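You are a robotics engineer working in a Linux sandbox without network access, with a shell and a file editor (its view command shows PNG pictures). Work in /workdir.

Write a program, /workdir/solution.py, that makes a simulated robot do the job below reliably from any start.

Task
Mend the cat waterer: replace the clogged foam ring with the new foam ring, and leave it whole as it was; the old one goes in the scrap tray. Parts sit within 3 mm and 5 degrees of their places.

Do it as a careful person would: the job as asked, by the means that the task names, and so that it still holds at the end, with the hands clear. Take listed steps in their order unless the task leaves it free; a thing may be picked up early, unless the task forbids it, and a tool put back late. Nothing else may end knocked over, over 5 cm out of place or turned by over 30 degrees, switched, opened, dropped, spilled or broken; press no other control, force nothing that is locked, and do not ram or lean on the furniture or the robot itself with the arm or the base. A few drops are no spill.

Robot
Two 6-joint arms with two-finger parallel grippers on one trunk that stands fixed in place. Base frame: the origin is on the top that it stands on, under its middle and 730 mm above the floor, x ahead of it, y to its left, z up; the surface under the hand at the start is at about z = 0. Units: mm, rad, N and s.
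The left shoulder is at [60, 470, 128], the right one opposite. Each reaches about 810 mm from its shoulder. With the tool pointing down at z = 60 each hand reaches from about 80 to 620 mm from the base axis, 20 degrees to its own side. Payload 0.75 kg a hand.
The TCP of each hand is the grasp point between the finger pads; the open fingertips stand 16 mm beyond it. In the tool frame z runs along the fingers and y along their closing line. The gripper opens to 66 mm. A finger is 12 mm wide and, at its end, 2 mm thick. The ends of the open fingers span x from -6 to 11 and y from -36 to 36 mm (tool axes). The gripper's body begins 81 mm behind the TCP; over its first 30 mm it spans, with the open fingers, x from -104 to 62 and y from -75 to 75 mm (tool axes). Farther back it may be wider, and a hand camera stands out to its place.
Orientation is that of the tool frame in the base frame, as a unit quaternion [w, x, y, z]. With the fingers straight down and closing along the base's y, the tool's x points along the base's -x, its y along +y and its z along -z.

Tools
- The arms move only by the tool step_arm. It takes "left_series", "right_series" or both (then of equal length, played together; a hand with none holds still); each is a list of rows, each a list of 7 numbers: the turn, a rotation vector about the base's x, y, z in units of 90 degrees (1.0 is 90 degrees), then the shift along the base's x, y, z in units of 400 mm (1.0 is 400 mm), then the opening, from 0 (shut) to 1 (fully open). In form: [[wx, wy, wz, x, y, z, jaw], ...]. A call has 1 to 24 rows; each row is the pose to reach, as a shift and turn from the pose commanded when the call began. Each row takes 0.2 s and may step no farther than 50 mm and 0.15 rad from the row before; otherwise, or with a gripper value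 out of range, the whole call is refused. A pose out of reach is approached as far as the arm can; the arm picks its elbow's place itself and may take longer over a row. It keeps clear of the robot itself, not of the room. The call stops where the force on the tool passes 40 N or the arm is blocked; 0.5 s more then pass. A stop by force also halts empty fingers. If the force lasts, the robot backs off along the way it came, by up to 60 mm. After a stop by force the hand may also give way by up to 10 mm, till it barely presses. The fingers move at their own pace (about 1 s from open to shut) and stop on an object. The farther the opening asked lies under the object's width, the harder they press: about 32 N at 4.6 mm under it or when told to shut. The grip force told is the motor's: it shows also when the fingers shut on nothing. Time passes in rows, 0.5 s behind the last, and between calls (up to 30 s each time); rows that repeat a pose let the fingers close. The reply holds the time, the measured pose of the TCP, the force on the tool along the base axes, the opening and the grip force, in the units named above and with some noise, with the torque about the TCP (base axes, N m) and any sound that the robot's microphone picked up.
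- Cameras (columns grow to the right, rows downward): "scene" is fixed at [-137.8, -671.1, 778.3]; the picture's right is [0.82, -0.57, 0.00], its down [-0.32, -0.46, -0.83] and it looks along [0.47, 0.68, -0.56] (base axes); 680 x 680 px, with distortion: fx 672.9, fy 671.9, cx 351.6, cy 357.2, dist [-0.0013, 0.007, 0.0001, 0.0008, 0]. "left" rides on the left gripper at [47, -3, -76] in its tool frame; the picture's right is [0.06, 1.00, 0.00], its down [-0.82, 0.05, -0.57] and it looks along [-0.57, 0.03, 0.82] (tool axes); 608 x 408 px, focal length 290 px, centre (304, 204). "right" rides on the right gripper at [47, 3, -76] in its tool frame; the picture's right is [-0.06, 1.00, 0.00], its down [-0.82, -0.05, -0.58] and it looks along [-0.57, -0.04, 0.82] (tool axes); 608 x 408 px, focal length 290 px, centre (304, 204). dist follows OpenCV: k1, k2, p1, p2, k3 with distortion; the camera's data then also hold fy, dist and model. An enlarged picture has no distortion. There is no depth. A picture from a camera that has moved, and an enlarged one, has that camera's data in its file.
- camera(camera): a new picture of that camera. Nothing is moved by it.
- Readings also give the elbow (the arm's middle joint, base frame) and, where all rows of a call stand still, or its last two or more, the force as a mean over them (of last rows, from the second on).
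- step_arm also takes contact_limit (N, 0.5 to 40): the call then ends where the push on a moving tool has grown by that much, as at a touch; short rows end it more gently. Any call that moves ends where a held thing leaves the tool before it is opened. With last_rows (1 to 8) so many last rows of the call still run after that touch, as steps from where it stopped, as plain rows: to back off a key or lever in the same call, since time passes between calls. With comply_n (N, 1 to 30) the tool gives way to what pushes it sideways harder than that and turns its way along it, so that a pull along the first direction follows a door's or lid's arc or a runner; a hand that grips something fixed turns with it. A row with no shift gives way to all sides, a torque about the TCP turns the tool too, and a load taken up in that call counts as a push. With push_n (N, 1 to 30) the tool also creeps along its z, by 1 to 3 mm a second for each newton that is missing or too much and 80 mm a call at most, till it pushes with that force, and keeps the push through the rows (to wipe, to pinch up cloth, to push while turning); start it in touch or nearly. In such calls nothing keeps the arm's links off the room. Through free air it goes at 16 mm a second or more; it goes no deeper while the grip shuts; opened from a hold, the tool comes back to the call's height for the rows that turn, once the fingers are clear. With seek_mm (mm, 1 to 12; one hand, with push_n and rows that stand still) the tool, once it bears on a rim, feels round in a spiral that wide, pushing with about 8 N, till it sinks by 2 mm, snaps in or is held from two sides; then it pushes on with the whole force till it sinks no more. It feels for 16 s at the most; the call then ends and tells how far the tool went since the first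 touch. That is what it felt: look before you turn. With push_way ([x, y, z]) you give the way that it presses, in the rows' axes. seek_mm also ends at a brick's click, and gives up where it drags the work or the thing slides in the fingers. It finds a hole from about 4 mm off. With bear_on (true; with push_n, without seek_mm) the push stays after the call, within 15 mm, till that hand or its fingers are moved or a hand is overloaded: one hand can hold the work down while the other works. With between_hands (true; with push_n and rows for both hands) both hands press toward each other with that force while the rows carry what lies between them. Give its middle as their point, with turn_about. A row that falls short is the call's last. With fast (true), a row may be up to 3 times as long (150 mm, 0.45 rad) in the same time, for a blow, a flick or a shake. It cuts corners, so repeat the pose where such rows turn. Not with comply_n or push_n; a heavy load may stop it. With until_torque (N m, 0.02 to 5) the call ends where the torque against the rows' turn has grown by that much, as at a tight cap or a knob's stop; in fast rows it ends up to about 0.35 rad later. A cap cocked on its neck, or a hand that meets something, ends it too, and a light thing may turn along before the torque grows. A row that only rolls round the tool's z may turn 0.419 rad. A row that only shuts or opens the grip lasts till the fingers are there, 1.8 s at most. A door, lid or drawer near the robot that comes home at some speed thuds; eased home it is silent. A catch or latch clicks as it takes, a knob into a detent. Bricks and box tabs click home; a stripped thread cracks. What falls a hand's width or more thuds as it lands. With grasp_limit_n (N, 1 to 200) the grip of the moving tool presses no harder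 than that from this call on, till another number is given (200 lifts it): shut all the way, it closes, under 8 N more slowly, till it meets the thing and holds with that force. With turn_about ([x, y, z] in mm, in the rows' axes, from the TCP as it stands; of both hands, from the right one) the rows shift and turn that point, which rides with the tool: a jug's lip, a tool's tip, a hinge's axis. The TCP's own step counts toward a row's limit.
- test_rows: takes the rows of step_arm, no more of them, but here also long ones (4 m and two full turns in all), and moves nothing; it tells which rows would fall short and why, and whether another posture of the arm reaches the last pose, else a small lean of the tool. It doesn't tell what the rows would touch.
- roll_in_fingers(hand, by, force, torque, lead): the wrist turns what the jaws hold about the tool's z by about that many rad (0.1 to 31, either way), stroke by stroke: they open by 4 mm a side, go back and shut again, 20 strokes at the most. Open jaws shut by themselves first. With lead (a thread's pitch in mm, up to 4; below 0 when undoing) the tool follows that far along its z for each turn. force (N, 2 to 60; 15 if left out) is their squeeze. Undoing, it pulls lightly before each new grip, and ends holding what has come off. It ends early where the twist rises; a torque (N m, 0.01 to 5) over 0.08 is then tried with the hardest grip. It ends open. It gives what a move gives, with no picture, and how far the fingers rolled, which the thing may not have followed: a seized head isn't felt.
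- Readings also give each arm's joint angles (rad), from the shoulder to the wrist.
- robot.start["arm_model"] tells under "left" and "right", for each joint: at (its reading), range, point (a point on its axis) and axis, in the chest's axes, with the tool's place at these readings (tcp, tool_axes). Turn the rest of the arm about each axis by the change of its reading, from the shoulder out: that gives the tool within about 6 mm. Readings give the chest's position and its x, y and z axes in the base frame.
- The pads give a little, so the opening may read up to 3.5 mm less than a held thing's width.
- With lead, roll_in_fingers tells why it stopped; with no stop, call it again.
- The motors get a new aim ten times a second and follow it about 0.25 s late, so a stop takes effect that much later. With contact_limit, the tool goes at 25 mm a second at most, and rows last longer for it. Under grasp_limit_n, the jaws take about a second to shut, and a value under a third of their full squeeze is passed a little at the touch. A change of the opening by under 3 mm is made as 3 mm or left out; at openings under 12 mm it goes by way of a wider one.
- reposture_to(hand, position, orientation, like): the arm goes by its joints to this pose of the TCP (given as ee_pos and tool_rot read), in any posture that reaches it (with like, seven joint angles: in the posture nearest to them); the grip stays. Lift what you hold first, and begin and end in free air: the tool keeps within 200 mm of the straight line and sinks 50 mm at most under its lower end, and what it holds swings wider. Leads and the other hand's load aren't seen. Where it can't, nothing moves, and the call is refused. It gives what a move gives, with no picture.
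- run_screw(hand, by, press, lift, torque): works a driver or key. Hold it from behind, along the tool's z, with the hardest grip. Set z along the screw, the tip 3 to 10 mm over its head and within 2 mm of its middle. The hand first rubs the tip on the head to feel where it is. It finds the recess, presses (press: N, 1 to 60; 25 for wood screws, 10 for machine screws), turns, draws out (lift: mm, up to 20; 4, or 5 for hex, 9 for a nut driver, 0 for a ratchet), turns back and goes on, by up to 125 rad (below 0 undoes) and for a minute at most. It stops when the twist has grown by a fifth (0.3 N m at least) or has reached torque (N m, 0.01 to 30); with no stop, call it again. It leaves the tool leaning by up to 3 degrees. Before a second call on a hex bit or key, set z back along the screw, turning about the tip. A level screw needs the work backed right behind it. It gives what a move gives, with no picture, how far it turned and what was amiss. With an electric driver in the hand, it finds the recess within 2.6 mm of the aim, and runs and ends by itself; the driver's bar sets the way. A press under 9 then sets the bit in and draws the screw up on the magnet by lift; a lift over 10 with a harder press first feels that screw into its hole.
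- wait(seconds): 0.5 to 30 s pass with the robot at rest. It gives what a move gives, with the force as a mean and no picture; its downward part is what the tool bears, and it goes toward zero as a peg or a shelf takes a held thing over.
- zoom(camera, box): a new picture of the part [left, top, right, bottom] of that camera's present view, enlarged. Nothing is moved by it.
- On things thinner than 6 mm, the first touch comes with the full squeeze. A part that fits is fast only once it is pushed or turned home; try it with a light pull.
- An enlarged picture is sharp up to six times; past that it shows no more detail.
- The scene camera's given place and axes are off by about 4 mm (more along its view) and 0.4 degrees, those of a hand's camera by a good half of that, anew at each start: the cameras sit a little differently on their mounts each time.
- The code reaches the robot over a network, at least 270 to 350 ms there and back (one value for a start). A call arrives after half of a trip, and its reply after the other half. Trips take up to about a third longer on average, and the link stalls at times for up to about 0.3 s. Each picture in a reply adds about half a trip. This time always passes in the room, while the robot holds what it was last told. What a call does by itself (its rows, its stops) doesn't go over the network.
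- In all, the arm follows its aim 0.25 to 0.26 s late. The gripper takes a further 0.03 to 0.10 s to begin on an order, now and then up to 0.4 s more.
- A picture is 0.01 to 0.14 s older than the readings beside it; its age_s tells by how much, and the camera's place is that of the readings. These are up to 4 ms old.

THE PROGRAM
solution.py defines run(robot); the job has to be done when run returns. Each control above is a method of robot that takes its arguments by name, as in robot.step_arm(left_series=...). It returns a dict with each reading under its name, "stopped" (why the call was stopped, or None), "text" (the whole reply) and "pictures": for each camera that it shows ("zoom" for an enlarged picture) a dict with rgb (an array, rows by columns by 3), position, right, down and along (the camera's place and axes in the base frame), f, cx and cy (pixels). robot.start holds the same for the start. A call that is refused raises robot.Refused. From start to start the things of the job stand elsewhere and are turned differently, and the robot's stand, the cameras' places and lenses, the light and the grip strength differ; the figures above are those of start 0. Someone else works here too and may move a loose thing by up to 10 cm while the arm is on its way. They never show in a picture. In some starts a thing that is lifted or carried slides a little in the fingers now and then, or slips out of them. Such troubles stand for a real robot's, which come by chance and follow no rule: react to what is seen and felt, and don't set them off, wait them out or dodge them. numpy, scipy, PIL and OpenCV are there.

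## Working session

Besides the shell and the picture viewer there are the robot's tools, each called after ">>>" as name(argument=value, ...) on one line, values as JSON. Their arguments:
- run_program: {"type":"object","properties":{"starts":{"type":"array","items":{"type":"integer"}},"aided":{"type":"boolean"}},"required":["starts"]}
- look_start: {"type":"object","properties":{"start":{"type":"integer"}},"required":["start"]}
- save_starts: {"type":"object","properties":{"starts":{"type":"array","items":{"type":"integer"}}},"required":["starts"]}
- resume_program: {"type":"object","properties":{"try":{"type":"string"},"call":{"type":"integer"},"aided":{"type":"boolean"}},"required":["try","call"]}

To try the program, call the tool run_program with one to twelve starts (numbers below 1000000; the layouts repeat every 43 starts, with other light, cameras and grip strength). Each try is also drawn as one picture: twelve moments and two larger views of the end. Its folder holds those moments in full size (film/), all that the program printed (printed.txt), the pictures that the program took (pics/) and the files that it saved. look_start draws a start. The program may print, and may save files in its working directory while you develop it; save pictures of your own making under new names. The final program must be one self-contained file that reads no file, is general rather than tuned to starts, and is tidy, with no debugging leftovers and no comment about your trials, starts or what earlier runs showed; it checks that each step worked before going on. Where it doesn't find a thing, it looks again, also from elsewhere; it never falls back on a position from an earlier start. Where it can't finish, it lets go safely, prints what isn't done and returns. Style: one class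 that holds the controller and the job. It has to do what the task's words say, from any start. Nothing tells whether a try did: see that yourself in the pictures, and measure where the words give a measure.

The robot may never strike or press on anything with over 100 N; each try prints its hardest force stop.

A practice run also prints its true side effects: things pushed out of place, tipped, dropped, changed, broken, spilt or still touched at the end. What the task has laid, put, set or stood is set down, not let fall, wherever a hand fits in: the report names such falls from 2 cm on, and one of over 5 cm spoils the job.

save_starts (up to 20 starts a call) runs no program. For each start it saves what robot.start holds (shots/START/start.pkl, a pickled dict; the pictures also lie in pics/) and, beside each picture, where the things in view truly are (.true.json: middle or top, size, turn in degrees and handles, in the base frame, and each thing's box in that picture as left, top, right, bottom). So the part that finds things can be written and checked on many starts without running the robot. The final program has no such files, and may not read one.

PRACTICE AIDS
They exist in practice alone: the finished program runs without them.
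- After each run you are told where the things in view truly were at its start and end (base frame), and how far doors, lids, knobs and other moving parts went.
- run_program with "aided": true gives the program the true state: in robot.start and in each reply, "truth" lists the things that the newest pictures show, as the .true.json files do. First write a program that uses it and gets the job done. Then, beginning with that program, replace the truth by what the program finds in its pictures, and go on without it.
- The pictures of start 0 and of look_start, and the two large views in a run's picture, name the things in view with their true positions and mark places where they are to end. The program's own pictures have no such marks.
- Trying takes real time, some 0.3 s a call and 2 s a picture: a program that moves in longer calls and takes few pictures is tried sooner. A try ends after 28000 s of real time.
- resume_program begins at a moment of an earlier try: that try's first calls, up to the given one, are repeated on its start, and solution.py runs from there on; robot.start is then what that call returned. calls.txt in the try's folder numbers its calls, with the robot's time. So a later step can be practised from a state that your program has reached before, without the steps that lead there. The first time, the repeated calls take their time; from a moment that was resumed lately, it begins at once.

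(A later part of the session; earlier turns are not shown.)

```bash
cd /workdir && cat src/d_arm.py && sed -n 1,330p src/e_job.py
```

```text
# ---------------------------------------------------------------- the arms' model

JOINTS = [0, 1, 3, 4, 5, 6]
PLAY = np.array([4.0, 19.0, 9.5, 5.5, 5.5, 5.0]) * 1e-3     # half the dead band that friction gives each joint, rad
STILL = np.array([0.6, 1.2, 1.2, 1.5, 1.2, 2.5]) * 1e-3     # smaller joint moves are left out
STIFFNESS = np.array([180, 180, 300, 75, 75, 30]) * 1e3     # N mm / rad


def make_arm(name, start):
    """An arm's geometry and state. Its true joint angles are q + skew; to rest at q it is aimed at q + sag,
    give or take the play."""
    model, chest = start["arm_model"][name], np.array(start["chest position"])
    axes = np.array(model["axis"])[JOINTS]
    return SimpleNamespace(
        name=name, zero=np.array(model["at"])[JOINTS], limits=np.array(model["range"])[JOINTS],
        axes=axes / norm(axes, axis=1, keepdims=True), points=np.array(model["point"])[JOINTS] + chest,
        tool=frame_of_axes(model["tcp"] + chest, model["tool_axes"]), skew=np.zeros(6), mount=None,
        play=PLAY.copy(), sag=np.zeros(6), way=np.zeros(6), jaw=1.0, holds=None)


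def forward(arm, q):
    """The tool's pose and the Jacobian at the joint angles q."""
    chain, axes, points = np.eye(4), [], []
    for axis, point, angle in zip(arm.axes, arm.points, q - arm.zero):
        axes.append(chain[:3, :3] @ axis)
        points.append(placed(chain, point))
        chain = frame(points[-1], axes[-1] * angle) @ frame(-points[-1]) @ chain
    pose = chain @ arm.tool
    return pose, np.c_[np.cross(axes, pose[:3, 3] - points), axes].T


def solve(arm, pose, q):
    """Joint angles near q that put the tool at this pose, or as near as they get."""
    weight = np.array([1, 1, 1, 200, 200, 200.0])
    for _ in range(30):
        now, jacobian = forward(arm, q)
        miss, jacobian = weight * between(now, pose), weight[:, None] * jacobian
        if np.abs(miss).max() < 0.01:
            break
        step = np.linalg.solve(jacobian.T @ jacobian + 25 * np.eye(6), jacobian.T @ miss)
        q = q + step / max(1, np.abs(step).max() / 0.3)
    return q


def plan(arm, poses):
    """Joint aims that lead the tool through these poses in spite of the friction, and each joint's last way."""
    q, held, lag, way, aims = arm.q, arm.q, arm.aim - arm.q - arm.sag, np.zeros(6), []
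    for pose in poses:
        q = solve(arm, pose, q + arm.skew) - arm.skew
        moves = np.abs(q - held) > STILL
        way = np.where(moves, np.sign(q - held), way)
        held = np.where(moves | (way * (q - held) > 0), q, held)
        lag = np.where(way != 0, way * arm.play, np.clip(lag, -0.5 * arm.play, 0.5 * arm.play))
        aims.append(held + arm.sag + lag)
    return aims, way


def learn(arm, before, ways):
    """Updates the middle and the width of each dead band after a move through free air."""
    lag, travel = arm.aim - arm.q, arm.q - before
    short = np.abs(travel).max() < 0.12
    for j, way in enumerate(ways):
        slid = way != 0 and (abs(travel[j]) > 0.0015 or not short)
        beyond = way * (lag[j] - arm.sag[j]) - arm.play[j]
        if slid or (way != 0 and beyond > 0):
            if short and way * arm.way[j] < 0:
                arm.play[j] = np.clip(arm.play[j] + 0.3 * beyond, 0.4 * PLAY[j], 3 * PLAY[j])
            arm.sag[j] = lag[j] - way * arm.play[j]
        if slid or not short:
            arm.way[j] = way


def fit_skew(arm, sights, place, doubt):
    """The joints' offsets and the waterer's pose that agree best with these sights of it, each one a pair of
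    joint angles and its pose in the tool frame. It stands upright, within doubt (mm) of this place."""
    def misses(x):
        out = [x[:6] / 0.04, x[6:] / doubt]
        for q, seen in sights:
            pose = forward(arm, q + x[:6])[0] @ seen
            noise = (norm(seen[:3, 3]) / 200) ** 2
            miss = np.r_[(placed(pose, [0, 0, 70.0]) - [0, 0, 70] - place - x[6:]) / 0.8, pose[:2, 2] / 0.002] / noise
            out.append(miss / (1 + miss @ miss / 50) ** 0.25)
        return np.concatenate(out)
    x = least_squares(misses, np.r_[arm.skew, 0, 0, 0], x_scale=[0.01] * 6 + [3] * 3).x
    return x[:6], place + x[6:]


# ---------------------------------------------------------------- the controller and the job

BOARD = 9.0                                             # height of the project board's top
REACH = 525.0                                           # how far from its shoulder a hand works with the fingers down
GOOD = 0.40                                             # a fit counts if the picture bears out this share of it
LEVEL = [9, 9, 3, 0.7 * DEG, 0.7 * DEG, 8 * DEG]        # how far off the pose of a standing thing may be
IN_HAND = [6, 2, 5, 1.5 * DEG, 4 * DEG, 8 * DEG]        # and that of a thing between the fingers
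FLOOR_X, FLOOR_Y = np.arange(0, 560, 5.0), np.arange(-200, 700, 5.0)


class WatererRepair:
    """Controls both arms and mends the waterer. A try at one step that has to be begun anew raises
    InterruptedError; what ends the job raises RuntimeError."""

    def __init__(self, robot):
        self.robot, self.sounds = robot, ""
        self.left, self.right = self.arms = [make_arm(name, robot.start) for name in ("left", "right")]
        self.read(robot.start)
        for arm in self.arms:
            arm.aim, arm.rest = arm.q, arm.pose
        self.parts = make_parts()
        self.basin, self.old_ring, self.new_ring, self.riser, self.tray, self.carbon, self.lid, self.flower = self.parts
        self.stack = [part for part in self.parts if part is not self.new_ring]
        self.push_fits = [self.riser, self.flower]
        self.scrap = self.clutter = self.bearing = None

    # ------------------------------------------------------------ moving

    def read(self, reply):
        self.sounds += "".join(told for told in reply.get("text", "").splitlines() if told.startswith("heard"))
        for arm in self.arms:
            w, x, y, z = reply[arm.name + "_tool_rot"]
            told = frame(reply[arm.name + "_ee_pos"], Rotation.from_quat([x, y, z, w]).as_rotvec())
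            arm.q = solve(arm, told, np.array(reply[arm.name + "_joint angles"])[JOINTS])
            arm.pose, arm.gap = forward(arm, arm.q + arm.skew)[0], reply[arm.name + "_finger_gap"]

    def send(self, arm, aims, **options):
        """Plays joint aims as rows of step_arm. Tells why the arm was stopped, if it was."""
        queue = [arm.aim]
        for aim in aims:
            step = between(forward(arm, queue[-1])[0], forward(arm, aim)[0])
            queue += list(np.linspace(queue[-1], aim, int(max(norm(step[:3]) / 45, norm(step[3:]) / 0.13)) + 2)[1:])
        for first in range(0, len(queue) - 1, 24):
            chunk = np.array(queue[first:first + 25])
            poses = [forward(arm, aim)[0] for aim in chunk]
            steps = [between(poses[0], pose) for pose in poses[1:]]
            rows = [np.r_[step[3:] / (np.pi / 2), step[:3] / 400, arm.jaw].tolist() for step in steps]
            reply = self.robot.step_arm(**{arm.name + "_series": rows}, **options)
            self.read(reply)
            stopped, arm.aim = reply["stopped"], chunk[-1]
            if "out of reach" in reply["text"]:
                arm.aim = arm.q + arm.sag
                raise InterruptedError(f"The {arm.name} hand fell short of its aim")
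            if stopped:
                arm.aim = arm.q
                if "row's line" in stopped:
                    way = steps[-1][:3] - steps[len(steps) // 2 - 1][:3]
                    ahead = [(pose - forward(arm, arm.q)[0])[:3, 3] @ way for pose in poses]
                    arm.aim = np.array([np.interp(0, np.maximum.accumulate(ahead), joint) for joint in chunk.T])
                break
        if arm.holds and (arm.gap < 0.5 * arm.holds.width or "left the tool" in (stopped or "")):
            part, arm.holds = arm.holds, None
            part.pose = self.basin.pose if part in self.stack else at_height(arm.pose @ arm.held, BOARD - part.foot)
            raise InterruptedError(f"The {part.name} slipped from the fingers")
        return stopped

    def move(self, arm, *goals, step=30, **options):
        """Leads the tool straight through these poses, step mm a row. Tells why it was stopped, if it was."""
        poses = [arm.pose]
        for goal in goals:
            start, way = poses[-1], between(poses[-1], goal)
            count = int(max(norm(way[:3]) / step, norm(way[3:]) / 0.09)) + 1
            poses += [moved(start, way[:3] * i / count, way[3:] * i / count) for i in range(1, count + 1)]
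        before, (aims, ways) = arm.q, plan(arm, poses[1:])
        stopped = self.send(arm, aims, **options)
        if not stopped:
            learn(arm, before, ways)
        return stopped

    def travel(self, arm, goal, level=BOARD + 180, step=30):
        """Takes the tool to a pose: up to a safe level, across and down."""
        route = [goal]
        if norm(between(arm.pose, goal)[:2]) > 20:
            route = [at_height(pose, level) for pose in (arm.pose, goal) if pose[2, 3] < level - 5] + route
        if self.move(arm, *route, step=step):
            raise InterruptedError(f"The {arm.name} hand met something on its way")

    def settle(self, arm, goal, within=1.0):
        for _ in range(4):
            miss = between(arm.pose, goal)
            if norm(miss[:2]) < within and abs(miss[2]) < 3 * within and norm(miss[3:]) < within * DEG:
                return
            self.move(arm, goal, step=8)

    def lower(self, arm, goal, beyond, limit=6, slack=2.0):
        """Lowers the tool to a pose, or a little beyond, till it touches. Gives the height left above the pose."""
        for _ in range(4):
            before = arm.pose[2, 3]
            stopped = self.move(arm, moved(goal, (0, 0, -beyond)), step=3.5, contact_limit=limit)
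            if arm.pose[2, 3] < goal[2, 3] + slack or stopped and arm.pose[2, 3] > before - 1:
                break
        return arm.pose[2, 3] - goal[2, 3]

    def load(self, arm, rest, force):
        """Bends the soft arm from the joint angles rest so that the tool pulls up, or presses down, with this force."""
        bend = forward(arm, rest)[1][2] * force / STIFFNESS
        aim = rest + arm.sag + bend + np.clip(3 * bend, -arm.play, arm.play)
        return self.send(arm, list(np.linspace(arm.aim, aim, 5)[1:]) + [aim] * 2)

    def set_jaw(self, arm, gap):
        arm.jaw = min(1.0, gap / 66)
        self.send(arm, [arm.aim] * 2)

    # ------------------------------------------------------------ seeing

    def look(self, arm):
        """A view from a hand's camera, in true base axes and with the fingers masked."""
        picture = self.robot.camera(camera=arm.name)["pictures"][arm.name]
        change = arm.pose @ inv(forward(arm, arm.q)[0])
        if arm.mount is None:
            view = make_view(picture, change)
            seen, quality = locate(view, fingertips(arm.gap), arm.pose, 8, [4, 4, 9, 1e-4, 1e-4, 1e-4])
            if quality < 0.6:
                return view
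            arm.mount = between(seen, arm.pose)[:3] @ view.pose[:3, :3]
        view = make_view(picture, change, arm.mount)
        for side in (-1, 1):
            hull = cv2.convexHull(project(view, placed(arm.pose, finger(side, arm.gap, 75))).round().astype(np.int32))
            cv2.fillConvexPoly(view.free, hull, 0)
            cv2.polylines(view.free, [hull], True, 0, 8)
        return view

    def scene(self):
        return make_view(self.robot.camera(camera="scene")["pictures"]["scene"])

    def beside(self, *parts):
        """The other parts that may hide some of these."""
        return [(other.solids, other.pose) for other in self.parts if other not in parts and other.pose is not None
                and norm(other.pose[:2, 3] - parts[0].pose[:2, 3]) < 60]

    def note_waterer(self, pose):
        for part in self.stack:
            part.pose = pose

    def sight(self, view, part, reach):
        """Finds a part in a view, within reach of where it was, and notes its pose. Tells whether it was there."""
        if part not in self.stack:
            spread = np.multiply(LEVEL, [1, 1, 1 if reach < 50 else 3, 1, 1, 1])
            pose, quality = locate(view, part, part.pose, reach, spread, self.beside(part))
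            if quality > GOOD:
                part.pose = pose
            return quality > GOOD
        whole, quality = locate(view, joined(self.stack), frame(self.basin.pose[:3, 3]), reach, LEVEL)
        if quality < GOOD:
            return False
        self.note_waterer(whole)
        core = [member for member in self.stack if member in (self.basin, self.riser)]
        spread = [2, 2, 0.3, 0.1 * DEG, 0.1 * DEG, 0.1 * DEG] if self.lid in self.stack else LEVEL
        self.basin.pose = refine(view, joined(core), whole, spread, self.beside(*core), (4, 3, 2, 1.5))[0]
        if part is not self.basin:
            part.pose, quality = locate(view, part, frame(whole[:3, 3]), 3, LEVEL, self.beside(part))
        return quality > GOOD

    def above(self, part, rise, back=0.0, aside=0.0, arm=None):
        """A pose of the tool over the grip on a part, from which its camera sees the part."""
        pos = placed(part.pose, np.array([0, 0, part.grip])) + [-back, aside, rise]
        if part in self.stack:
            pos[2] = max(pos[2], part.pose[2, 3] + self.stack[-1].top + 25)
        return hand_pose(self.within_reach(arm or self.left, pos))

    @staticmethod
    def within_reach(arm, pos):
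        away = pos[:2] - arm.points[0, :2]
        most = REACH + 25 - max(0, pos[2] - 190) * 0.75
        return np.r_[arm.points[0, :2] + away * np.clip(norm(away), 190, most) / norm(away), pos[2]]

    def find(self, arm, part):
        """Looks for a part where it was, then from other places and with the scene camera."""
        for rise, back, aside in (90, 40, 0), (190, 150, 0), (170, 110, 110), (170, 110, -110), (120, 20, 0):
            self.travel(arm, self.above(part, rise, back, aside, arm))
            view = self.look(arm)
            if self.sight(view, part, 15) or self.sight(view, part, 135):
                return
        self.travel(arm, arm.rest)
        if not self.sight(self.scene(), part, 270):
            raise RuntimeError(f"the {part.name} was not found")

    def find_scrap_tray(self):
        """Looks down on the scrap tray where it was, then from other places and with the scene camera."""
        for back, aside in (60, 0), (170, 0), (130, 120), (130, -120), (60, 0):
            self.travel(self.left, hand_pose(self.within_reach(self.left, self.scrap[:3, 3] + [-back, aside, 250])))
            pose = locate_scrap_tray(self.look(self.left))
            if pose is not None:
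                self.scrap = pose
                return
        pose = locate_scrap_tray(self.scene())
        if pose is None:
            raise RuntimeError("the scrap tray was not found")
        self.scrap = pose

    def calibrate(self, arm, stations, doubt):
        """Looks at the waterer from these poses relative to it, and works out the offsets of the arm's joints.
        Gives the views, in the corrected axes."""
        views, sights, place = [], [], np.r_[self.basin.pose[:2, 3], BOARD]
        for station in stations:
            self.travel(arm, moved(station, self.basin.pose[:3, 3]))
            view = self.look(arm)
            views.append((view, arm.q, inv(arm.pose) @ view.pose))
            spread = np.multiply(LEVEL, [1, 1, 4, 4, 4, 1])
            pose, quality = locate(view, joined(self.stack), frame(self.basin.pose[:3, 3]), 45 if sights else 135, spread)
            if quality > GOOD and arm.mount is not None:
                sights.append((arm.q, inv(arm.pose) @ pose))
                arm.skew, found = fit_skew(arm, sights, place, [doubt, doubt, 0.5])
                arm.pose = forward(arm, arm.q + arm.skew)[0]
                if arm is self.left:
                    self.note_waterer(frame(found))
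        if len(sights) < 2:
            raise InterruptedError(f"The {arm.name} hand's camera did not see the waterer well")
        for view, q, camera in views:
            view.pose = forward(arm, q + arm.skew)[0] @ camera
        return [view for view, _, _ in views]

    def survey(self):
        """Finds the things, calibrates both arms on the waterer and maps where the bench is bare."""
        scene, middle = self.scene(), frame((300, 50, BOARD))
        whole = joined(self.stack)
        whole.tints = whole.tints[:1]
        self.note_waterer(frame(locate(scene, whole, middle, 350, LEVEL)[0][:3, 3]))
        self.new_ring.pose = locate(scene, self.new_ring, moved(middle, (0, 0, -self.new_ring.foot)), 350, LEVEL)[0]
        views = self.calibrate(self.left, [hand_pose((-80, 20, 250)), hand_pose((-150, 250, 340)),
                                           hand_pose((-290, 70, 340)), hand_pose((-30, 0, 180))], 8)
        for view in [scene] + views:
            pose = locate_scrap_tray(view)
            self.scrap = self.scrap if pose is None else pose
        self.clutter = map_clutter(views, self.basin.pose)
        self.travel(self.left, self.above(self.basin, 300, 80, 150))
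        self.calibrate(self.right, [hand_pose((-70, -190, 230), 70 * DEG, 10 * DEG),
                                    hand_pose((-60, -130, 170), 65 * DEG, 30 * DEG)], 1)
        self.stand_by()

    def stand_by(self):
        goal = hand_pose(self.basin.pose[:3, 3] + [-50, -330, 230], 85 * DEG, 30 * DEG)
        self.right.jaw = 1.0
        if norm(between(self.right.pose, goal)[:3]) > 40:
            self.travel(self.right, goal)

    # ------------------------------------------------------------ handling

    def free_spot(self, part, arms):
        """A bare place for a part that these arms reach, leaving room for the bigger parts still to come off."""
        spots = grid(FLOOR_X, FLOOR_Y)
        taken = [(other.pose[:2, 3], other.room) for other in self.parts
                 if other is self.basin or other not in self.stack + [part] and other.pose is not None]
        taken += [(self.scrap[:2, 3], 70), (np.zeros(2), 70)] + [(arm.points[0, :2], 110) for arm in self.arms]
        ranges = np.array([norm(spots - arm.points[0, :2], axis=1) for arm in arms])
        usable = (ranges.max(0) < REACH) & (ranges.min(0) > 200)
        later = [other for other in self.stack[2:] if other.room > part.room]
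        for each in sorted(later, key=lambda other: -other.room) + [part]:
            room = np.min([norm(spots - place, axis=1) - size for place, size in taken], axis=0) - each.room
            disc = cv2.getStructuringElement(cv2.MORPH_ELLIPSE, (2 * int(each.room / 5) + 1,) * 2).astype(np.float32)
            rough = cv2.filter2D(self.clutter, -1, disc).ravel()
            cost = rough + 5 * np.maximum(0, 18 - room) + 0.1 * norm(spots - taken[0][0], axis=1)
            spot = spots[np.where(usable & (room > 0), cost, 1e6 - room + 1e6 * ~usable).argmin()]
            taken.append((spot, each.room))
        return frame((*spot, BOARD - part.foot))

    @staticmethod
    def grip_on(part):
        """The tool's pose on a part."""
        return part.pose @ hand_pose((0, 0, part.grip), part.twist) @ frame((-PAD, 0, 0))

    def hold_down(self):
        """Bears down on the waterer with the right hand's shut fingers: on the steel top, else on the basin's rim."""
        arm, centre = self.right, self.basin.pose[:3, 3]
        radius, height, back = (48, 73.5, 0) if self.lid in self.stack else (80, 69.5, 14)
        yaw = np.arctan2(*(centre - arm.points[0])[1::-1]) + 25 * DEG       # a straight wrist would lock
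        goal = frame(centre, (0, 0, yaw)) @ hand_pose((-radius, 0, height), 0, 66 * DEG)
        goal = goal @ frame((-PAD - 4.6 - 0.19 * back, 0, back - 16))
        arm.jaw = 0.0
        self.move(arm, moved(goal, (-60 * np.cos(yaw), -60 * np.sin(yaw), 70)), moved(goal, (0, 0, 30)))
        self.settle(arm, moved(goal, (0, 0, 14)), 2)
        if abs(self.lower(arm, goal, 10, slack=5)) > 7:
            raise InterruptedError("The right hand did not come to rest on the waterer")
        self.bearing = arm.q
        self.load(arm, self.bearing, -20)

    def let_up(self):
        if self.bearing is not None:
            rest, self.bearing = self.bearing, None
            self.load(self.right, rest, 0)
            self.move(self.right, moved(self.right.pose, (0, 0, 20)), step=5)
            self.stand_by()

    def pull_loose(self, part):
        """Pulls harder and harder till the hand rises, and checks that the part has come along."""
        arm, rest, start = self.left, self.left.q, self.left.pose[2, 3]
        for force in range(6, 43, 6):
            if self.load(arm, rest, force) or arm.pose[2, 3] > start + 14:
                break
        if arm.pose[2, 3] < start + 14 or not self.gauge(arm):
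            self.load(arm, arm.q, 0)
            self.release(arm)
            raise InterruptedError(f"The {part.name} did not come loose")

    def clear_level(self, arm):
        """The height of the tool at which what it holds passes over everything."""
        foot = placed(arm.held, np.array([0, 0, arm.holds.foot]))
        return BOARD + (136 if self.riser in self.stack else 100) + foot[2]

    def take(self, arm, part):
        """Grips a part and lifts it clear."""
        arm.jaw = 1.0
        self.find(arm, part)
        fast = part in self.stack and part in self.push_fits
        if fast:
            self.hold_down()
        for _ in range(3):
            goal, before = self.grip_on(part), part.pose
            hover = at_height(goal, self.above(part, 45)[2, 3])
            self.move(arm, hover)
            if not self.sight(self.look(arm), part, 15):
                raise InterruptedError(f"The {part.name} is no longer where it was")
            if norm(between(before, part.pose)[:3]) < 5:
                break
        goal, arm.jaw = self.grip_on(part), part.opening / 66
        self.settle(arm, at_height(goal, hover[2, 3] - 8), 1.5)
        if self.lower(arm, goal, 0, limit=8) > 3:
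            raise InterruptedError(f"The fingers met something on their way round the {part.name}")
        self.settle(arm, goal, 1.3)
        self.set_jaw(arm, part.pinch)
```

```bash
cd /workdir && sed -n 331,800p src/e_job.py; cat src/z_dev.py
```

```text
        if abs(arm.gap - part.width) > 6:
            raise InterruptedError(f"The grip on the {part.name} failed")
        arm.holds, arm.held = part, inv(arm.pose) @ part.pose
        if fast:
            self.pull_loose(part)
        if part in self.stack:
            self.stack.remove(part)
            part.heading = heading(part.pose)
        self.move(arm, at_height(goal, max(self.clear_level(arm), goal[2, 3] + 25)), step=10)
        self.let_up()

    def gauge(self, arm):
        """Measures how the part sits between the fingers."""
        shape = squashed(arm.holds, arm.gap) if arm.holds.pinch else arm.holds
        pose, quality = locate(self.look(arm), shape, arm.pose @ arm.held, 8, IN_HAND)
        if quality > GOOD:
            arm.held = inv(arm.pose) @ pose
        return quality > GOOD

    def release(self, arm):
        """Opens the fingers and draws them straight up, clear of the part."""
        part, arm.holds = arm.holds, None
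        part.pose = arm.pose @ arm.held
        self.set_jaw(arm, part.opening)
        self.move(arm, at_height(arm.pose, self.above(part, 55)[2, 3]), step=10)
        arm.jaw = 1.0

    def set_down(self, arm, spot):
        """Stands the part in the hand on a spot, and checks that it stands there."""
        part = arm.holds
        spot = spot @ frame(turn=(0, 0, heading(arm.pose @ arm.held)))
        self.travel(arm, moved(spot @ inv(arm.held), (0, 0, 30)), self.clear_level(arm), step=25)
        self.gauge(arm)
        goal = spot @ inv(arm.held)
        self.move(arm, moved(goal, (0, 0, 9)), step=5)
        if self.lower(arm, goal, 18, slack=4) > 12:
            self.clutter[np.abs(FLOOR_X - spot[0, 3]).argmin(), np.abs(FLOOR_Y - spot[1, 3]).argmin()] += 500
            raise InterruptedError(f"Something lies under the {part.name}")
        self.release(arm)
        if not self.sight(self.look(arm), part, 15):
            self.find(arm, part)

    def put_aside(self, arm):
        self.set_down(arm, self.free_spot(arm.holds, [self.left, arm]))

    def push_home(self, most):
        """Presses down harder and harder, till a snap is heard or the fingers slide."""
        arm, rest, start = self.left, self.left.q, self.left.pose[2, 3]
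        for force in range(6, most + 1, 6):
            if "snap" in self.sounds or arm.pose[2, 3] < start - 8 or self.load(arm, rest, -force):
                break
        if arm.q is not rest:
            self.load(arm, arm.q, 0)

    def press(self, part):
        """Presses a part onto its seat with the fingertips on its top."""
        arm = self.left
        goal = self.basin.pose @ hand_pose((PAD, 0, part.top + 16))
        goal[:2, 3] += placed(part.pose, np.array([0, 0, part.top]))[:2] - placed(self.basin.pose, np.array([0, 0, part.top]))[:2]
        arm.jaw = 0.0 if part in self.push_fits else (part.width - 10) / 66
        self.travel(arm, moved(goal, (0, 0, 35)))
        self.settle(arm, moved(goal, (0, 0, 25)), 1.5)
        self.lower(arm, goal, 4)
        if part in self.push_fits:
            self.push_home(42)
        self.move(arm, moved(goal, (0, 0, 40)), step=10)
        arm.jaw = 1.0

    def sits(self, part):
        """Looks whether a part of the waterer is in its place."""
        self.find(self.left, part)
        middle = frame((0, 0, (part.foot + part.top) / 2))
        off = inv(self.basin.pose @ middle) @ part.pose @ middle
        return norm(off[:2, 3]) < 2.6 and off[2, 3] < 2.6 and tilt(off) < 3 * DEG

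    def put_in(self, part):
        """Lowers the part in the hand onto its place in the waterer, and checks that it sits there."""
        arm, seat = self.left, self.basin.pose @ frame(turn=(0, 0, part.heading - heading(self.basin.pose)))
        if part in (self.carbon, self.lid):
            seat = moved(seat, between(seat, self.stack[-1].pose)[:3] * [0.5, 0.5, 0])
        entry = (122 if self.riser in self.stack else 51) + 7 - part.foot
        self.travel(arm, moved(seat @ inv(arm.held), (0, 0, entry + 8)), self.clear_level(arm), step=25)
        if not self.gauge(arm):
            raise InterruptedError(f"The {part.name} was not seen in the hand")
        goal = seat @ inv(arm.held)
        self.settle(arm, moved(goal, (0, 0, entry)), 0.7)
        self.sounds = ""
        left = self.lower(arm, goal, 6, slack=4)
        if left > (8 if part in self.push_fits or part.pinch else 4):
            raise InterruptedError(f"The {part.name} caught {left:.0f} mm above its place")
        if part in self.push_fits:
            self.push_home(24)
        self.stack.append(part)
        self.release(arm)
        for pressed in False, True:
            if self.sits(part) and (part not in self.push_fits or "snap" in self.sounds):
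                return
            if not pressed:
                self.press(part)
        raise InterruptedError(f"The {part.name} is not in its place")

    # ------------------------------------------------------------ the job

    def take_off(self, part):
        if self.left.holds is None:
            self.take(self.left, part)
        self.put_aside(self.left)

    def scrap_old_ring(self):
        if self.left.holds:
            self.put_aside(self.left)
        self.find_scrap_tray()
        self.take(self.left, self.old_ring)
        self.set_down(self.left, at_height(self.scrap, BOARD + 4 - self.old_ring.foot))

    def put_on(self, part):
        if part in self.stack:
            self.take(self.left, part)
        for arm in self.arms:
            if arm.holds:
                self.put_aside(arm)
        if norm(part.pose[:2, 3] - self.left.points[0, :2]) > REACH + 15:
            self.take(self.right, part)
            self.put_aside(self.right)
        self.stand_by()
        if part is self.new_ring or self.troubled:
            self.find(self.left, self.stack[-1])
        self.take(self.left, part)
        self.put_in(part)

    def withdraw(self):
        """Opens the empty hands and raises both, so that a step can begin anew."""
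        for arm in self.arms:
            if arm is self.right and self.bearing is not None:
                self.let_up()
            elif arm.holds:
                self.move(arm, at_height(arm.pose, max(arm.pose[2, 3], self.clear_level(arm))), step=10)
            else:
                self.set_jaw(arm, arm.gap + 20)
                self.move(arm, at_height(arm.pose, max(arm.pose[2, 3], BOARD + 180)), step=10)

    def attempt(self, step, *parts):
        for self.troubled in range(5):
            try:
                if self.troubled:
                    self.withdraw()
                return step(*parts)
            except InterruptedError as trouble:
                print(f"{trouble}.")
        raise RuntimeError("a step failed again and again")

    def mend(self):
        self.attempt(self.survey)
        for part in self.flower, self.lid, self.carbon, self.tray, self.riser:
            self.attempt(self.take_off, part)
        self.attempt(self.scrap_old_ring)
        for part in self.new_ring, self.riser, self.tray, self.carbon, self.lid, self.flower:
            self.attempt(self.put_on, part)
        for arm in self.arms:
            self.travel(arm, arm.rest)


def run(robot):
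    WatererRepair(robot).mend()


# ================================================================ development harness (not part of the final file)
import pickle, sys, traceback, json, time
np.set_printoptions(precision=1, suppress=True, linewidth=220)
TRACE = open('trace.txt', 'w') if not globals().get('OFFLINE') else sys.stdout
_print = print
def T(*a): _print(*a, file=TRACE, flush=True)
def print(*a):
    T('!!', *a)
    if TRACE is not sys.stdout: _print(*a)
class Break(BaseException): pass
class Tape:
    brk = False
    """Logs every call; first replays the calls of an earlier run from its log."""
    def __init__(s, robot, replay=None, upto=0):
        s.r, s.log, s.n, s.upto, s.truth, s.last = robot, [], 0, upto, {}, None
        s.Refused = getattr(robot, 'Refused', KeyError)
        s.old = pickle.load(open(f'/workdir/runs/{replay}/log.pkl', 'rb')) if replay else None
        s.start = s.keep('start', {}, s.thaw(s.old[0][2]) if replay else dict(robot.start))
    def thaw(s, r):
        r = dict(r); r['pictures'] = {k: {**p, 'rgb': cv2.imdecode(p['png'], 1)} for k, p in r.get('pictures', {}).items()}; return r
    def keep(s, name, kw, r):
        o = dict(r); o['pictures'] = {k: {**{a: b for a, b in p.items() if a != 'rgb'}, 'png': p['png'] if 'png' in p else cv2.imencode('.png', np.asarray(p['rgb'], np.uint8))[1]} for k, p in (r.get('pictures') or {}).items()}
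        s.log.append((name, kw, o))
        if 'left_ee_pos' in r: s.last = r
        if o['pictures']: s.truth = {t['name']: t for t in r.get('truth') or []}
        return r
    def __getattr__(s, name):
        def call(**kw):
            if s.brk and s.n == s.upto: s.brk = False; raise Break()
            s.n += 1
            if s.old and s.n <= s.upto:
                if s.n >= len(s.old): raise SystemExit('end of log')
                assert s.old[s.n][0] == name, (s.n, s.old[s.n][0], name)
                return s.keep(name, s.old[s.n][1], s.thaw(s.old[s.n][2]))
            if s.r is None: raise SystemExit('end of replay')
            return s.keep(name, kw, getattr(s.r, name)(**kw))
        return call
    def save(s): pickle.dump(s.log, open('log.pkl', 'wb'))
def instrument(job, tape):
    g = globals(); depth = [0]
    def where(): return '/'.join(f.name for f in traceback.extract_stack() if f.name in vars(WatererRepair) and f.name not in ('mend', 'send', 'attempt'))
    send = job.send
    def traced(arm, aims, **kw):
        try: return send(arm, aims, **kw)
        finally:
            r = tape.last; extra = [l for l in r['text'].split('\n') if not l.startswith(('left_', 'right_', 'time', 'chest', 'stopped')) and 'joints allow' not in l]
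            T(tape.n, arm.name[0].upper(), where(), arm.pose[:3, 3], 'F', r.get(arm.name + '_mean force') or r[arm.name + '_force'], 'gap', arm.gap, r[arm.name + '_grip_force'], (r['stopped'] or '').replace('stopped in ', '').replace('the force on the tool changed by as much as was asked', 'touch')[:60], *extra)
    job.send = traced
    def wrap(name):
        f = g[name]
        def w(view, shape, *a, **k):
            depth[0] += 1
            try: pose, q = f(view, shape, *a, **k)
            finally: depth[0] -= 1
            if not depth[0]:
                t = next((t for n, t in tape.truth.items() if shape.name in n and 'leaflet' not in n), None); e = ''
                if t and 'centre' in t:
                    ref = next((p for p in job.parts if p.name == shape.name), job.basin)
                    e = 'err %s true yaw %s tilt %s' % (placed(pose, np.array([0, 0, (ref.foot + ref.top) / 2])) - t['centre'], t.get('yaw'), t.get('tilt'))
                T(tape.n, '  see', name, shape.name, pose[:3, 3], np.degrees([-pose[1, 2], pose[0, 2], heading(pose)]), 'q %.2f' % q, e)
                if g.get('SEEN') is not None: SEEN.append((tape.n, SimpleNamespace(**vars(view)), shape, pose, q, a, k))
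            return pose, q
        g[name] = w
    wrap('locate'); wrap('refine')
def dev(robot, replay=None, upto=0, body=None, after=None):
    tape = Tape(robot, replay, upto); job = WatererRepair(tape); instrument(job, tape); globals()['JOB'] = job
    tape.brk = bool(after)
    try:
        try: (body or WatererRepair.mend)(job)
        except Break: after(job, tape)
    except Exception: T(traceback.format_exc()[-1500:]); print(traceback.format_exc()[-120:])
    finally:
        if robot is not None: tape.save()
    for a in job.arms: T(a.name, 'skew', a.skew * 1e3, 'mount', a.mount, 'play', a.play * 1e3)
    print('calls', tape.n, 'time', tape.last['time'])
    return job
```

```bash
cd /workdir && cat tr.sh st.sh rp.py o2.py mont.py t_scene.py; ls runs; ls shots | tr '\n' ' '; nproc; free -g
```

```text
#!/bin/bash
# tr.sh run from to : compact trace
awk -v a=${2:-0} -v b=${3:-99999} '{n=($1+0>0)?$1+0:n} n>=a && n<=b' /workdir/runs/$1*/trace.txt | grep -v '^  File\|^    [a-z~^]' | sed 's/take_off\///; s/true yaw/ty/; s/scrap_old_ring\///; s/put_on\///; s/  see locate/ see/; s/  see refine/ ref/; s/\/move / /; s/; the commanded.*//; s/ (\(left\|right\) hand)//; s/  */ /g; s/\[ /[/g' | cut -c1-170
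#!/bin/bash
# summary of the runs with this prefix
for d in /workdir/runs/$1*; do echo "== $(basename $d) $(grep -c . $d/calls.txt) calls"; grep -B1 '^!!' $d/trace.txt | grep -v '^--' | grep -v -B1 '^!! calls' | sed 's/take_off\///; s/put_on\///; s/; the commanded.*//; s/  */ /g' | cut -c1-150; done
"""offline replay: from rp import *; replay('014_start17'); then pictures by show(n)"""
import sys,io,os,contextlib
os.system('cd /workdir; cat src/a_base.py src/b_parts.py src/c_vision.py src/d_arm.py src/e_job.py src/z_dev.py > /tmp/rp_src.py')
from mont import mont
import numpy as np,cv2
def replay(run,upto=10**6,quiet=True,body=None):
    g={'OFFLINE':True,'SEEN':[]}; buf=io.StringIO()
    with contextlib.redirect_stdout(buf if quiet else sys.stdout):
        exec(compile(open('/tmp/rp_src.py').read(),'/tmp/rp_src.py','exec'),g)
        try: g['dev'](None,run,upto,body)
        except SystemExit: pass
    g['OUT']=buf.getvalue(); return g
def overlay(g,n,k=1,crop=None,which=None):
    im=None; L=[e for e in g['SEEN'] if e[0]==n and e[2].name!='fingertips']
    for i,(m,v,sh,T,q,a,kw) in enumerate(L if which is None else [L[w] for w in which]):
        if im is None: im=cv2.resize((v.rgb[...,::-1]*(0.7+0.3*v.free[...,None])+60*(1-v.free[...,None])*np.array([1,0,0])).clip(0,255).astype(np.uint8),None,fx=k,fy=k,interpolation=cv2.INTER_CUBIC)
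        oth=next((x for x in a if isinstance(x,list) and x and isinstance(x[0],tuple)),())
        for p in g['project'](v,g['placed'](T,g['outline'](v,sh,T,np.vstack([sh.edges,sh.pattern]),oth)[0])):
            if abs(p).max()<3000: cv2.circle(im,tuple(int(x) for x in ((p+.5)*k-.5)*16),13,[(0,0,255),(0,200,0),(255,0,255),(0,200,255)][i%4],-1,cv2.LINE_AA,4)
    if crop: im=im[int(crop[1]*k):int(crop[3]*k),int(crop[0]*k):int(crop[2]*k)].copy()
    cv2.putText(im,str(n),(3,14),0,.5,(0,255,255),1); return im
import sys
from rp import *
run=sys.argv[1]; g=replay(run); ims=[]
for a in sys.argv[2:]:
    n,_,w=a.partition(':'); n=int(n); w=int(w) if w else -1
    L=[e for e in g['SEEN'] if e[0]==n and e[2].name!='fingertips']
    v,sh,T=L[w][1:4]
    P=g['project'](v,g['placed'](T,sh.edges[:,:3])); lo,hi=P.min(0),P.max(0); c=(lo+hi)/2; r=min(204,max(hi-lo)/2*1.5+10)
    c=np.clip(c,r,np.array(v.rgb.shape[1::-1])-r)
    ims.append(overlay(g,n,220/r,[c[0]-r,c[1]-r,c[0]+r,c[1]+r],which=[w]))
mont(ims,'m.png',min(4,len(ims)),1.0)
import sys,cv2,numpy as np
def mont(files,out,cols,scale=1.0):
    ims=[cv2.imread(f) if isinstance(f,str) else f for f in files]
    ims=[cv2.resize(i,None,fx=scale,fy=scale,interpolation=cv2.INTER_AREA if scale<1 else cv2.INTER_CUBIC) for i in ims]
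    h=max(i.shape[0] for i in ims); w=max(i.shape[1] for i in ims)
    rows=(len(ims)+cols-1)//cols
    M=np.zeros((rows*h,cols*w,3),np.uint8)
    for k,i in enumerate(ims):
        M[k//cols*h:k//cols*h+i.shape[0],k%cols*w:k%cols*w+i.shape[1]]=i
        if isinstance(files[k],str): cv2.putText(M,files[k][-22:],(k%cols*w+3,k//cols*h+12),0,0.4,(0,255,255),1)
    cv2.imwrite(out,M)
if __name__=='__main__':
    mont(sys.argv[4:],sys.argv[1],int(sys.argv[2]),float(sys.argv[3]))
exec(open('lib.py').read())
P=make_parts(); basin,old,new,riser,tray,carbon,lid,flower=P; W=joined([basin,old,riser,tray,carbon,lid,flower])
for s in range(45):
    st=pickle.load(open(f'shots/{s}/start.pkl','rb')); v=make_view(st['pictures']['scene']); T=truth_of(s); t0=time.time()
    W.tints=flower.tints[:1]
    p,q=locate(v,W,frame((300,50,9)),350,[9,9,2,.02,.02,.2]); p2,q2=locate(v,new,frame((300,50,3)),350,[9,9,2,.02,.02,.2]); p3=locate_scrap_tray(v)
    e=lambda p,n:(p[:2,3]-T[n]['centre'][:2]).round(0) if n in T and p is not None else ('nt' if p is not None else None)
    print(s,'W',e(p,'waterer basin'),'%.2f'%q,'ring',e(p2,'new foam ring'),'%.2f'%q2,'tray',e(p3,'scrap tray'),'%.1fs'%(time.time()-t0),end=' | ' if s%2==0 else '\n')
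004_start17
005_start17
006_start17
007_start17
008_start17
009_start17
009_start6
010_start17
010_start6
011_start17
012_start17
013_start17
014_start17
015_start17
016_start17
017_start17
018_start17
019_start17
020_start17
021_start17
022_start17
023_start17
024_start0
024_start1
024_start2
024_start3
024_start4
024_start5
024_start6
024_start7
0 1 10 11 12 13 14 15 16 17 18 19 2 20 21 22 23 24 25 26 27 28 29 3 30 31 32 33 34 35 36 37 38 39 4 40 41 42 43 44 5 6 7 8 9 2
               total        used        free      shared  buff/cache   available
Mem:               3           0           3           0           0           3
Swap:              0           0           0
```

View /workdir/start0/pics/000_scene.png

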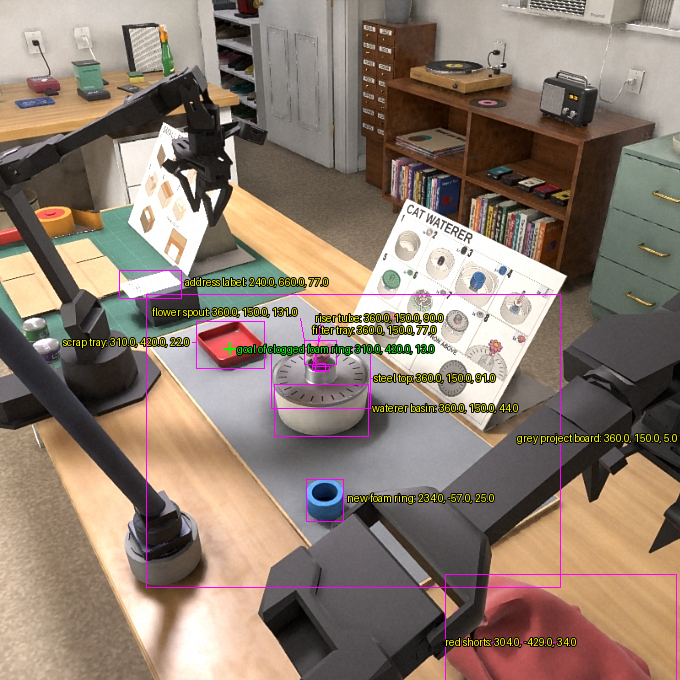

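```bash
cd /workdir && for s in 0 1 2 3 4 5 6 7; do echo "== $s"; grep -n "see locate" runs/024_start$s/trace.txt | head -14 | sed 's/  see locate/ /; s/true yaw.*//; s/  */ /g; s/\[ /[/g' | cut -d: -f2- | cut -c1-120; done
```

```text
== 0
1 waterer [361.2 148.2 11.3] [-0.1 0.2 -1.8] q 0.54 err [1.3 -1.8 2.3] 
1 new foam ring [238.9 -53.4 1.3] [-0.1 0. 0. ] q 0.80 err [4.9 3.6 -1.7] 
3 fingertips [280.5 165.8 255.4] [-0.6 -0.7 -79.6] q 0.58 
3 waterer [356.1 141.3 13. ] [-1.5 -0.1 1.2] q 0.66 err [-4. -7.8 4. ] 
5 fingertips [206.9 400.4 356.7] [0.2 1.3 -20.6] q 0.71 
5 waterer [361.2 148.2 11.3] [-0. 0. 0.] q 0.00 err [1.2 -1.8 2.3] 
7 waterer [350. 143.1 9.7] [-1.3 0.6 1.9] q 0.55 err [-9.6 -6.1 0.7] 
9 waterer [361.1 149.7 6.8] [-0. 0.1 1.2] q 0.75 err [1.2 -0.3 -2.2] 
12 fingertips [287.9 -37.3 223. ] [-8.4 2.5 77.3] q 0.76 
12 waterer [354.8 158.7 12.1] [0.5 -2.4 3.8] q 0.55 err [-6.7 8.4 3. ] 
14 waterer [364.1 149.7 7.7] [-0.5 -1.1 1.1] q 0.56 err [3.4 -0. -1.3] 
17 waterer [358.4 150.6 9.6] [-0. 0. 0.8] q 0.77 err [-1.6 0.6 0.6] 
17 flower spout [358.7 150.7 9.6] [0. -0.1 0.7] q 0.70 err [-1.5 0.7 0.6] 
24 waterer [359.4 152.1 8.9] [0. 0.2 0.8] q 0.72 err [-0.5 2.1 -0.1] 
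== 1
1 waterer [360. 200. 10.] [0. -0.1 2. ] q 0.54 err [-0. -0. 1.] 
1 new foam ring [262.7 -11.3 2.4] [0. -0. 0.1] q 0.75 err [1.7 -0.3 -0.6] 
3 fingertips [280.5 218.6 253.7] [-0.8 -0.7 -98.8] q 0.56 
3 waterer [364.4 217.2 14.5] [3.2 -0.3 -2.2] q 0.67 err [4.2 15.3 5.5] 
5 fingertips [203.1 449.1 358.9] [0.5 1.7 -29.9] q 0.74 
5 waterer [360. 200. 10.] [-0. 0. 0.] q 0.00 err [0. -0. 1.] 
7 waterer [360. 200. 10.] [-0. 0. 0.] q 0.00 err [0. -0. 1.] 
9 waterer [363.8 213.3 12. ] [3.4 0. -2.7] q 0.76 err [3.8 11.3 3. ] 
14 waterer [360.2 200.1 9.3] [-0. -0. 2.4] q 0.45 err [0.2 0.1 0.3] 
14 new foam ring [262.7 -11.3 2.4] [-0. -0. 0.1] q 0.72 err [1.7 -0.3 -0.6] 
16 waterer [363.8 195. 9.3] [-0.1 -0.1 -1.7] q 0.70 err [3.7 -4.9 0.3] 
18 waterer [363. 196.7 9. ] [-0. 0. 0.] q 0.00 err [3. -3.3 0. ] 
20 waterer [363. 196.7 9. ] [-0. 0. 0.] q 0.00 err [3. -3.3 0. ] 
22 waterer [363.4 196.7 9.1] [0.2 0.2 -1.6] q 0.73 err [3.5 -3.4 0.1] 
== 2
1 waterer [343.9 145.1 11.8] [0.2 -0.2 -0.2] q 0.65 err [-16.2 -5. 2.8] 
1 new foam ring [213.6 -70.2 2. ] [-0.1 0.1 0. ] q 0.75 err [-15.4 -4.2 -1. ] 
3 fingertips [263.9 161. 252.5] [-0.7 -0.5 -112.6] q 0.67 
3 waterer [356.5 169. 10.5] [1.5 0.9 3.2] q 0.71 err [-2.9 18.1 1.4] 
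5 waterer [349.4 144.9 9. ] [-0. 0. 0.] q 0.00 err [-10.6 -5.1 0. ] 
7 waterer [349.4 144.9 9. ] [-0. 0. 0.] q 0.00 err [-10.6 -5.1 0. ] 
9 waterer [349.8 141.9 9.1] [0.1 0.4 0.6] q 0.76 err [-10. -8.2 0.1] 
12 fingertips [281.8 -45.6 225.9] [-8.4 2.5 77.3] q 0.65 
12 waterer [367.2 144. 10.7] [-0.2 -1.2 -0.6] q 0.64 err [6.5 -5.9 1.7] 
14 waterer [349.8 144.4 7.8] [-0. 0.2 0.1] q 0.60 err [-10.1 -5.6 -1.2] 
17 waterer [351.3 142.2 9.4] [0. 0. -1.1] q 0.81 err [-8.7 -7.8 0.4] 
17 flower spout [351.6 142.3 9.3] [0. -0.1 -1.1] q 0.72 err [-8.6 -7.8 0.3] 
24 waterer [350.7 139.9 9. ] [0.1 -0.1 -1.1] q 0.72 err [-9.3 -10.1 -0. ] 
24 flower spout [350.7 139.7 8.4] [-0. -0. -0.9] q 0.68 err [-9.4 -10.2 -0.6] 
== 3
1 waterer [370. 151.4 8.9] [-0. 0.1 0.8] q 0.48 err [10. 1.4 -0.1] 
1 new foam ring [238. -90.8 2.7] [-0. 0.1 0.1] q 0.75 err [8. 1.2 -0.3] 
3 fingertips [290. 168.6 250.9] [-0.5 -0.3 -106.3] q 0.71 
3 waterer [374.3 153.1 15.2] [0.6 -3.4 3.9] q 0.74 err [12.3 2.7 6.1] 
5 waterer [363.1 154. 9. ] [-0. 0. 0.] q 0.00 err [3.1 4. -0. ] 
7 waterer [361.7 167.6 10. ] [0.2 -0.1 5.2] q 0.52 err [1.6 17.5 1. ] 
9 waterer [362.6 152.8 7.4] [0. 0. 2.9] q 0.76 err [2.6 2.8 -1.6] 
12 fingertips [293.7 -36.6 226.7] [-8.2 2.6 75. ] q 0.72 
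12 waterer [375.1 141.4 9.8] [-0.7 -1.7 -2.4] q 0.60 err [14.1 -8.2 0.7] 
14 waterer [354.3 159.8 8.8] [0.7 0.8 -1.7] q 0.55 err [-5.2 9.4 -0.2] 
17 waterer [361.2 154.4 9.1] [-0. -0.1 2.4] q 0.80 err [1.1 4.4 0.1] 
17 flower spout [361.3 154.6 9.2] [0.1 -0.1 2.3] q 0.71 err [1. 4.4 0.2] 
23 waterer [361.4 152.7 8.4] [0. 0.1 2.4] q 0.74 err [1.5 2.7 -0.6] 
23 flower spout [361.8 152.7 7.8] [-0. -0.1 2.6] q 0.69 err [1.7 2.8 -1.2] 
== 4
1 waterer [360.2 156.9 9.8] [0.1 -0.1 1.8] q 0.51 err [0.1 6.8 0.8] 
1 new foam ring [246.6 25.2 2.5] [0.1 0.1 0.1] q 0.69 err [-0.4 7.1 -0.5] 
3 fingertips [280.1 176.3 260. ] [-0.8 -0.2 -148.1] q 0.72 
3 waterer [351.4 148.8 11.3] [-1. 1.3 0.4] q 0.71 err [-7.8 -0.6 2.3] 
5 waterer [361.4 155.8 9. ] [-0. 0. 0.] q 0.00 err [1.4 5.8 0. ] 
7 waterer [362.2 156.7 8.9] [0.2 0. 1.2] q 0.52 err [2.2 6.6 -0.1] 
9 waterer [361.8 155.2 8.3] [0. 0.2 0.5] q 0.77 err [1.9 5.2 -0.7] 
12 fingertips [290.5 -32. 228.4] [-8.4 2.6 75.2] q 0.69 
12 waterer [345.7 151. 13. ] [1.4 2.1 1. ] q 0.55 err [-13. 0.2 4. ] 
14 waterer [364.4 157.3 8.1] [-0. -0.3 1.2] q 0.54 err [4.2 7.3 -0.9] 
17 waterer [361.7 155.8 9.5] [-0. 0. 0.3] q 0.79 err [1.7 5.8 0.5] 
17 flower spout [362.1 156. 9.3] [0.1 -0.1 0.3] q 0.72 err [1.9 5.9 0.3] 
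25 waterer [360.7 155.8 8.8] [0.1 0.1 0.2] q 0.73 err [0.7 5.7 -0.2] 
25 flower spout [361.2 155.7 8. ] [0. -0. 0.4] q 0.70 err [1.1 5.7 -1. ] 
== 5
1 waterer [354. 158.3 8.9] [0. -0.2 1.2] q 0.52 err [-6.2 8.3 -0.1] 
1 new foam ring [227.3 -98.2 2. ] [0.1 -0. 0.1] q 0.72 err [-4.7 8.7 -1. ] 
3 fingertips [271.8 175.4 258.7] [-0.6 -0.5 -102.7] q 0.58 
3 waterer [362.9 158.9 16.4] [0.5 -0.7 5.6] q 0.69 err [2.5 8.6 7.4] 
5 fingertips [202.3 409.1 359.1] [0.2 1.7 -15.2] q 0.69 
5 waterer [354. 158.3 8.9] [-0. 0. 0.] q 0.00 err [-6. 8.3 -0.1] 
7 waterer [370.9 180.2 14.5] [0.5 -0.9 5.1] q 0.52 err [10.4 29.9 5.5] 
9 waterer [356.1 138.6 9.3] [-0.5 -0.2 3.6] q 0.76 err [-4. -11. 0.3] 
12 fingertips [293.7 -36.4 227.1] [-8.8 2.6 76.9] q 0.71 
12 waterer [363.4 161. 21.2] [2.7 -0.7 -1.7] q 0.65 err [3. 9.3 12.2] 
14 waterer [355.4 153.1 7.3] [0.6 0.5 -1.6] q 0.58 err [-4.3 2.8 -1.7] 
17 waterer [359.8 150.7 9.5] [-0. -0.1 1.1] q 0.81 err [-0.3 0.8 0.5] 
17 flower spout [359.9 150.8 9.5] [0. -0.1 1. ] q 0.70 err [-0.4 0.8 0.5] 
25 waterer [360.9 150.5 8.8] [0.1 -0.1 1.2] q 0.69 err [0.9 0.5 -0.2] 
== 6
1 waterer [348.7 198.8 11.3] [0.3 -0.1 0.3] q 0.64 err [-11.4 -1.4 2.3] 
1 new foam ring [278.2 -34.7 2.1] [-0.1 0. 0.1] q 0.79 err [-8.8 1.3 -0.9] 
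3 fingertips [268.3 218.1 253.8] [-0.9 -0.5 -126.9] q 0.75 
3 waterer [345.5 210.9 9.5] [0.3 2.9 1. ] q 0.70 err [-12.8 10.7 0.5] 
5 waterer [355.6 197.9 9. ] [-0. 0. 0.] q 0.00 err [-4.4 -2.1 0. ] 
7 waterer [358.8 201.1 8.8] [-0. 0.1 -0.7] q 0.56 err [-1.2 1.1 -0.2] 
9 waterer [356.6 195.6 9.3] [-0.1 0.4 -1.7] q 0.78 err [-3.2 -4.3 0.3] 
12 fingertips [286. 5.7 226.8] [-8.3 2.4 77.1] q 0.54 
12 waterer [354.9 206.2 20.6] [2.6 0.5 -0.4] q 0.54 err [-4.8 4.7 11.6] 
14 fingertips [299.2 62.7 173.2] [-25.6 12.7 62.1] q 0.53 
14 waterer [355.7 203.4 18.5] [2.6 0.9 -1. ] q 0.50 err [-3.8 1.8 9.4] 
19 waterer [598.9 48.2 9.2] [0. -0. 4.1] q 0.12 err [238.8 -151.8 0.2] 
19 new foam ring [277.9 -35. 2.9] [0. 0. 0.] q 0.25 err [-9.1 1. -0.1] 
21 waterer [619.9 42.7 -2. ] [0.2 0.6 0.3] q 0.18 err [260.3 -157.4 -11. ] 
== 7
1 waterer [350.2 162.6 9.9] [0.3 -0.2 1.7] q 0.53 err [-9.9 12.4 0.9] 
1 new foam ring [236.1 0.9 2.5] [0.1 0. 0.1] q 0.74 err [-8.9 12.9 -0.5] 
3 fingertips [269.7 181.9 253. ] [-0.5 -0.6 -77.3] q 0.74 
3 waterer [347.6 142.9 12.8] [-1.8 1.6 0. ] q 0.71 err [-11.4 -6. 3.7] 
5 waterer [355.6 158. 9. ] [-0. 0. 0.] q 0.00 err [-4.4 8. 0. ] 
7 waterer [357.2 157.8 7.6] [0. -0.1 0.1] q 0.57 err [-2.8 7.8 -1.4] 
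9 waterer [356.5 156.4 9.4] [-0.1 0.2 0.3] q 0.79 err [-3.3 6.4 0.4] 
12 fingertips [284.5 -38.1 227.1] [-8.5 2.7 74.3] q 0.72 
12 waterer [371.2 148.6 11.9] [-0.2 -2. -1. ] q 0.62 err [10. -1.3 2.9] 
14 waterer [352.9 159.8 8.4] [0.4 0.3 -0.5] q 0.58 err [-6.8 9.6 -0.6] 
17 waterer [357.2 156. 9.3] [-0. 0. 0.] q 0.82 err [-2.7 6.1 0.3] 
17 flower spout [357.6 156.1 9.1] [-0. -0. 0.1] q 0.73 err [-2.5 6.1 0.1] 
23 waterer [355.8 155. 9. ] [-0. 0.4 0. ] q 0.77 err [-4. 5. -0.] 
23 flower spout [356.8 155.2 8.3] [-0. -0. 0.1] q 0.74 err [-3.2 5.2 -0.7] 
```

```bash
cd /workdir && ls runs/024_start6/pics | head -30; cat lib.py | head -20; ls runs/024_start6
```

```text
000_left.json
000_left.png
000_right.json
000_right.png
000_scene.json
000_scene.png
001_scene.json
001_scene.png
003_left.json
003_left.png
006_left.json
006_left.png
008_left.json
008_left.png
011_left.json
011_left.png
015_right.json
015_right.png
017_right.json
017_right.png
023_scene.json
023_scene.png
025_left.json
025_left.png
032_scene.json
032_scene.png
034_left.json
034_left.png
037_left.json
037_left.png
for _f in ('a_base','b_parts','c_vision','d_arm'): exec(open(f'/workdir/src/{_f}.py').read())
import json,pickle,glob,time
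from mont import mont
np.set_printoptions(precision=2,suppress=True,linewidth=200)
def draw(v,sh,T,k=2,others=(),im=None,col=(0,0,255)):
    if im is None: im=cv2.resize(v.rgb[...,::-1],None,fx=k,fy=k,interpolation=cv2.INTER_CUBIC)
    for p in project(v,placed(T,outline(v,sh,T,np.vstack([sh.edges,sh.pattern]),others)[0])):
        if abs(p).max()<3000: cv2.circle(im,tuple(int(x) for x in ((p+.5)*k-.5)*16),14,col,-1,cv2.LINE_AA,4)
    return im
def truth_of(s):
    t=json.load(open(f'/workdir/shots/{s}/pics/000_scene.true.json')); t=t if isinstance(t,list) else t['things']; return {x['name']:x for x in t}
calls.txt
film
film.png
log.pkl
pics
printed.txt
solution.py
trace.txt
```

```bash
cd /workdir && head -20 runs/024_start6/calls.txt | cut -c1-100; python3 mont.py m.png 3 0.8 runs/024_start6/pics/{003_left,006_left,008_left,011_left,015_right,017_right}.png
```

```text
1 0.3 s camera
2 3.7 s step_arm
3 4.0 s camera
4 7.4 s step_arm
5 7.7 s camera
6 10.2 s step_arm
7 10.5 s camera
8 14.3 s step_arm
9 14.6 s camera
10 17.5 s step_arm
11 21.7 s step_arm
12 22.0 s camera
13 24.8 s step_arm
14 25.1 s camera
15 27.1 s step_arm
16 28.1 s step_arm
17 29.4 s step_arm
18 30.5 s step_arm
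19 30.8 s camera
20 35.5 s step_arm
```

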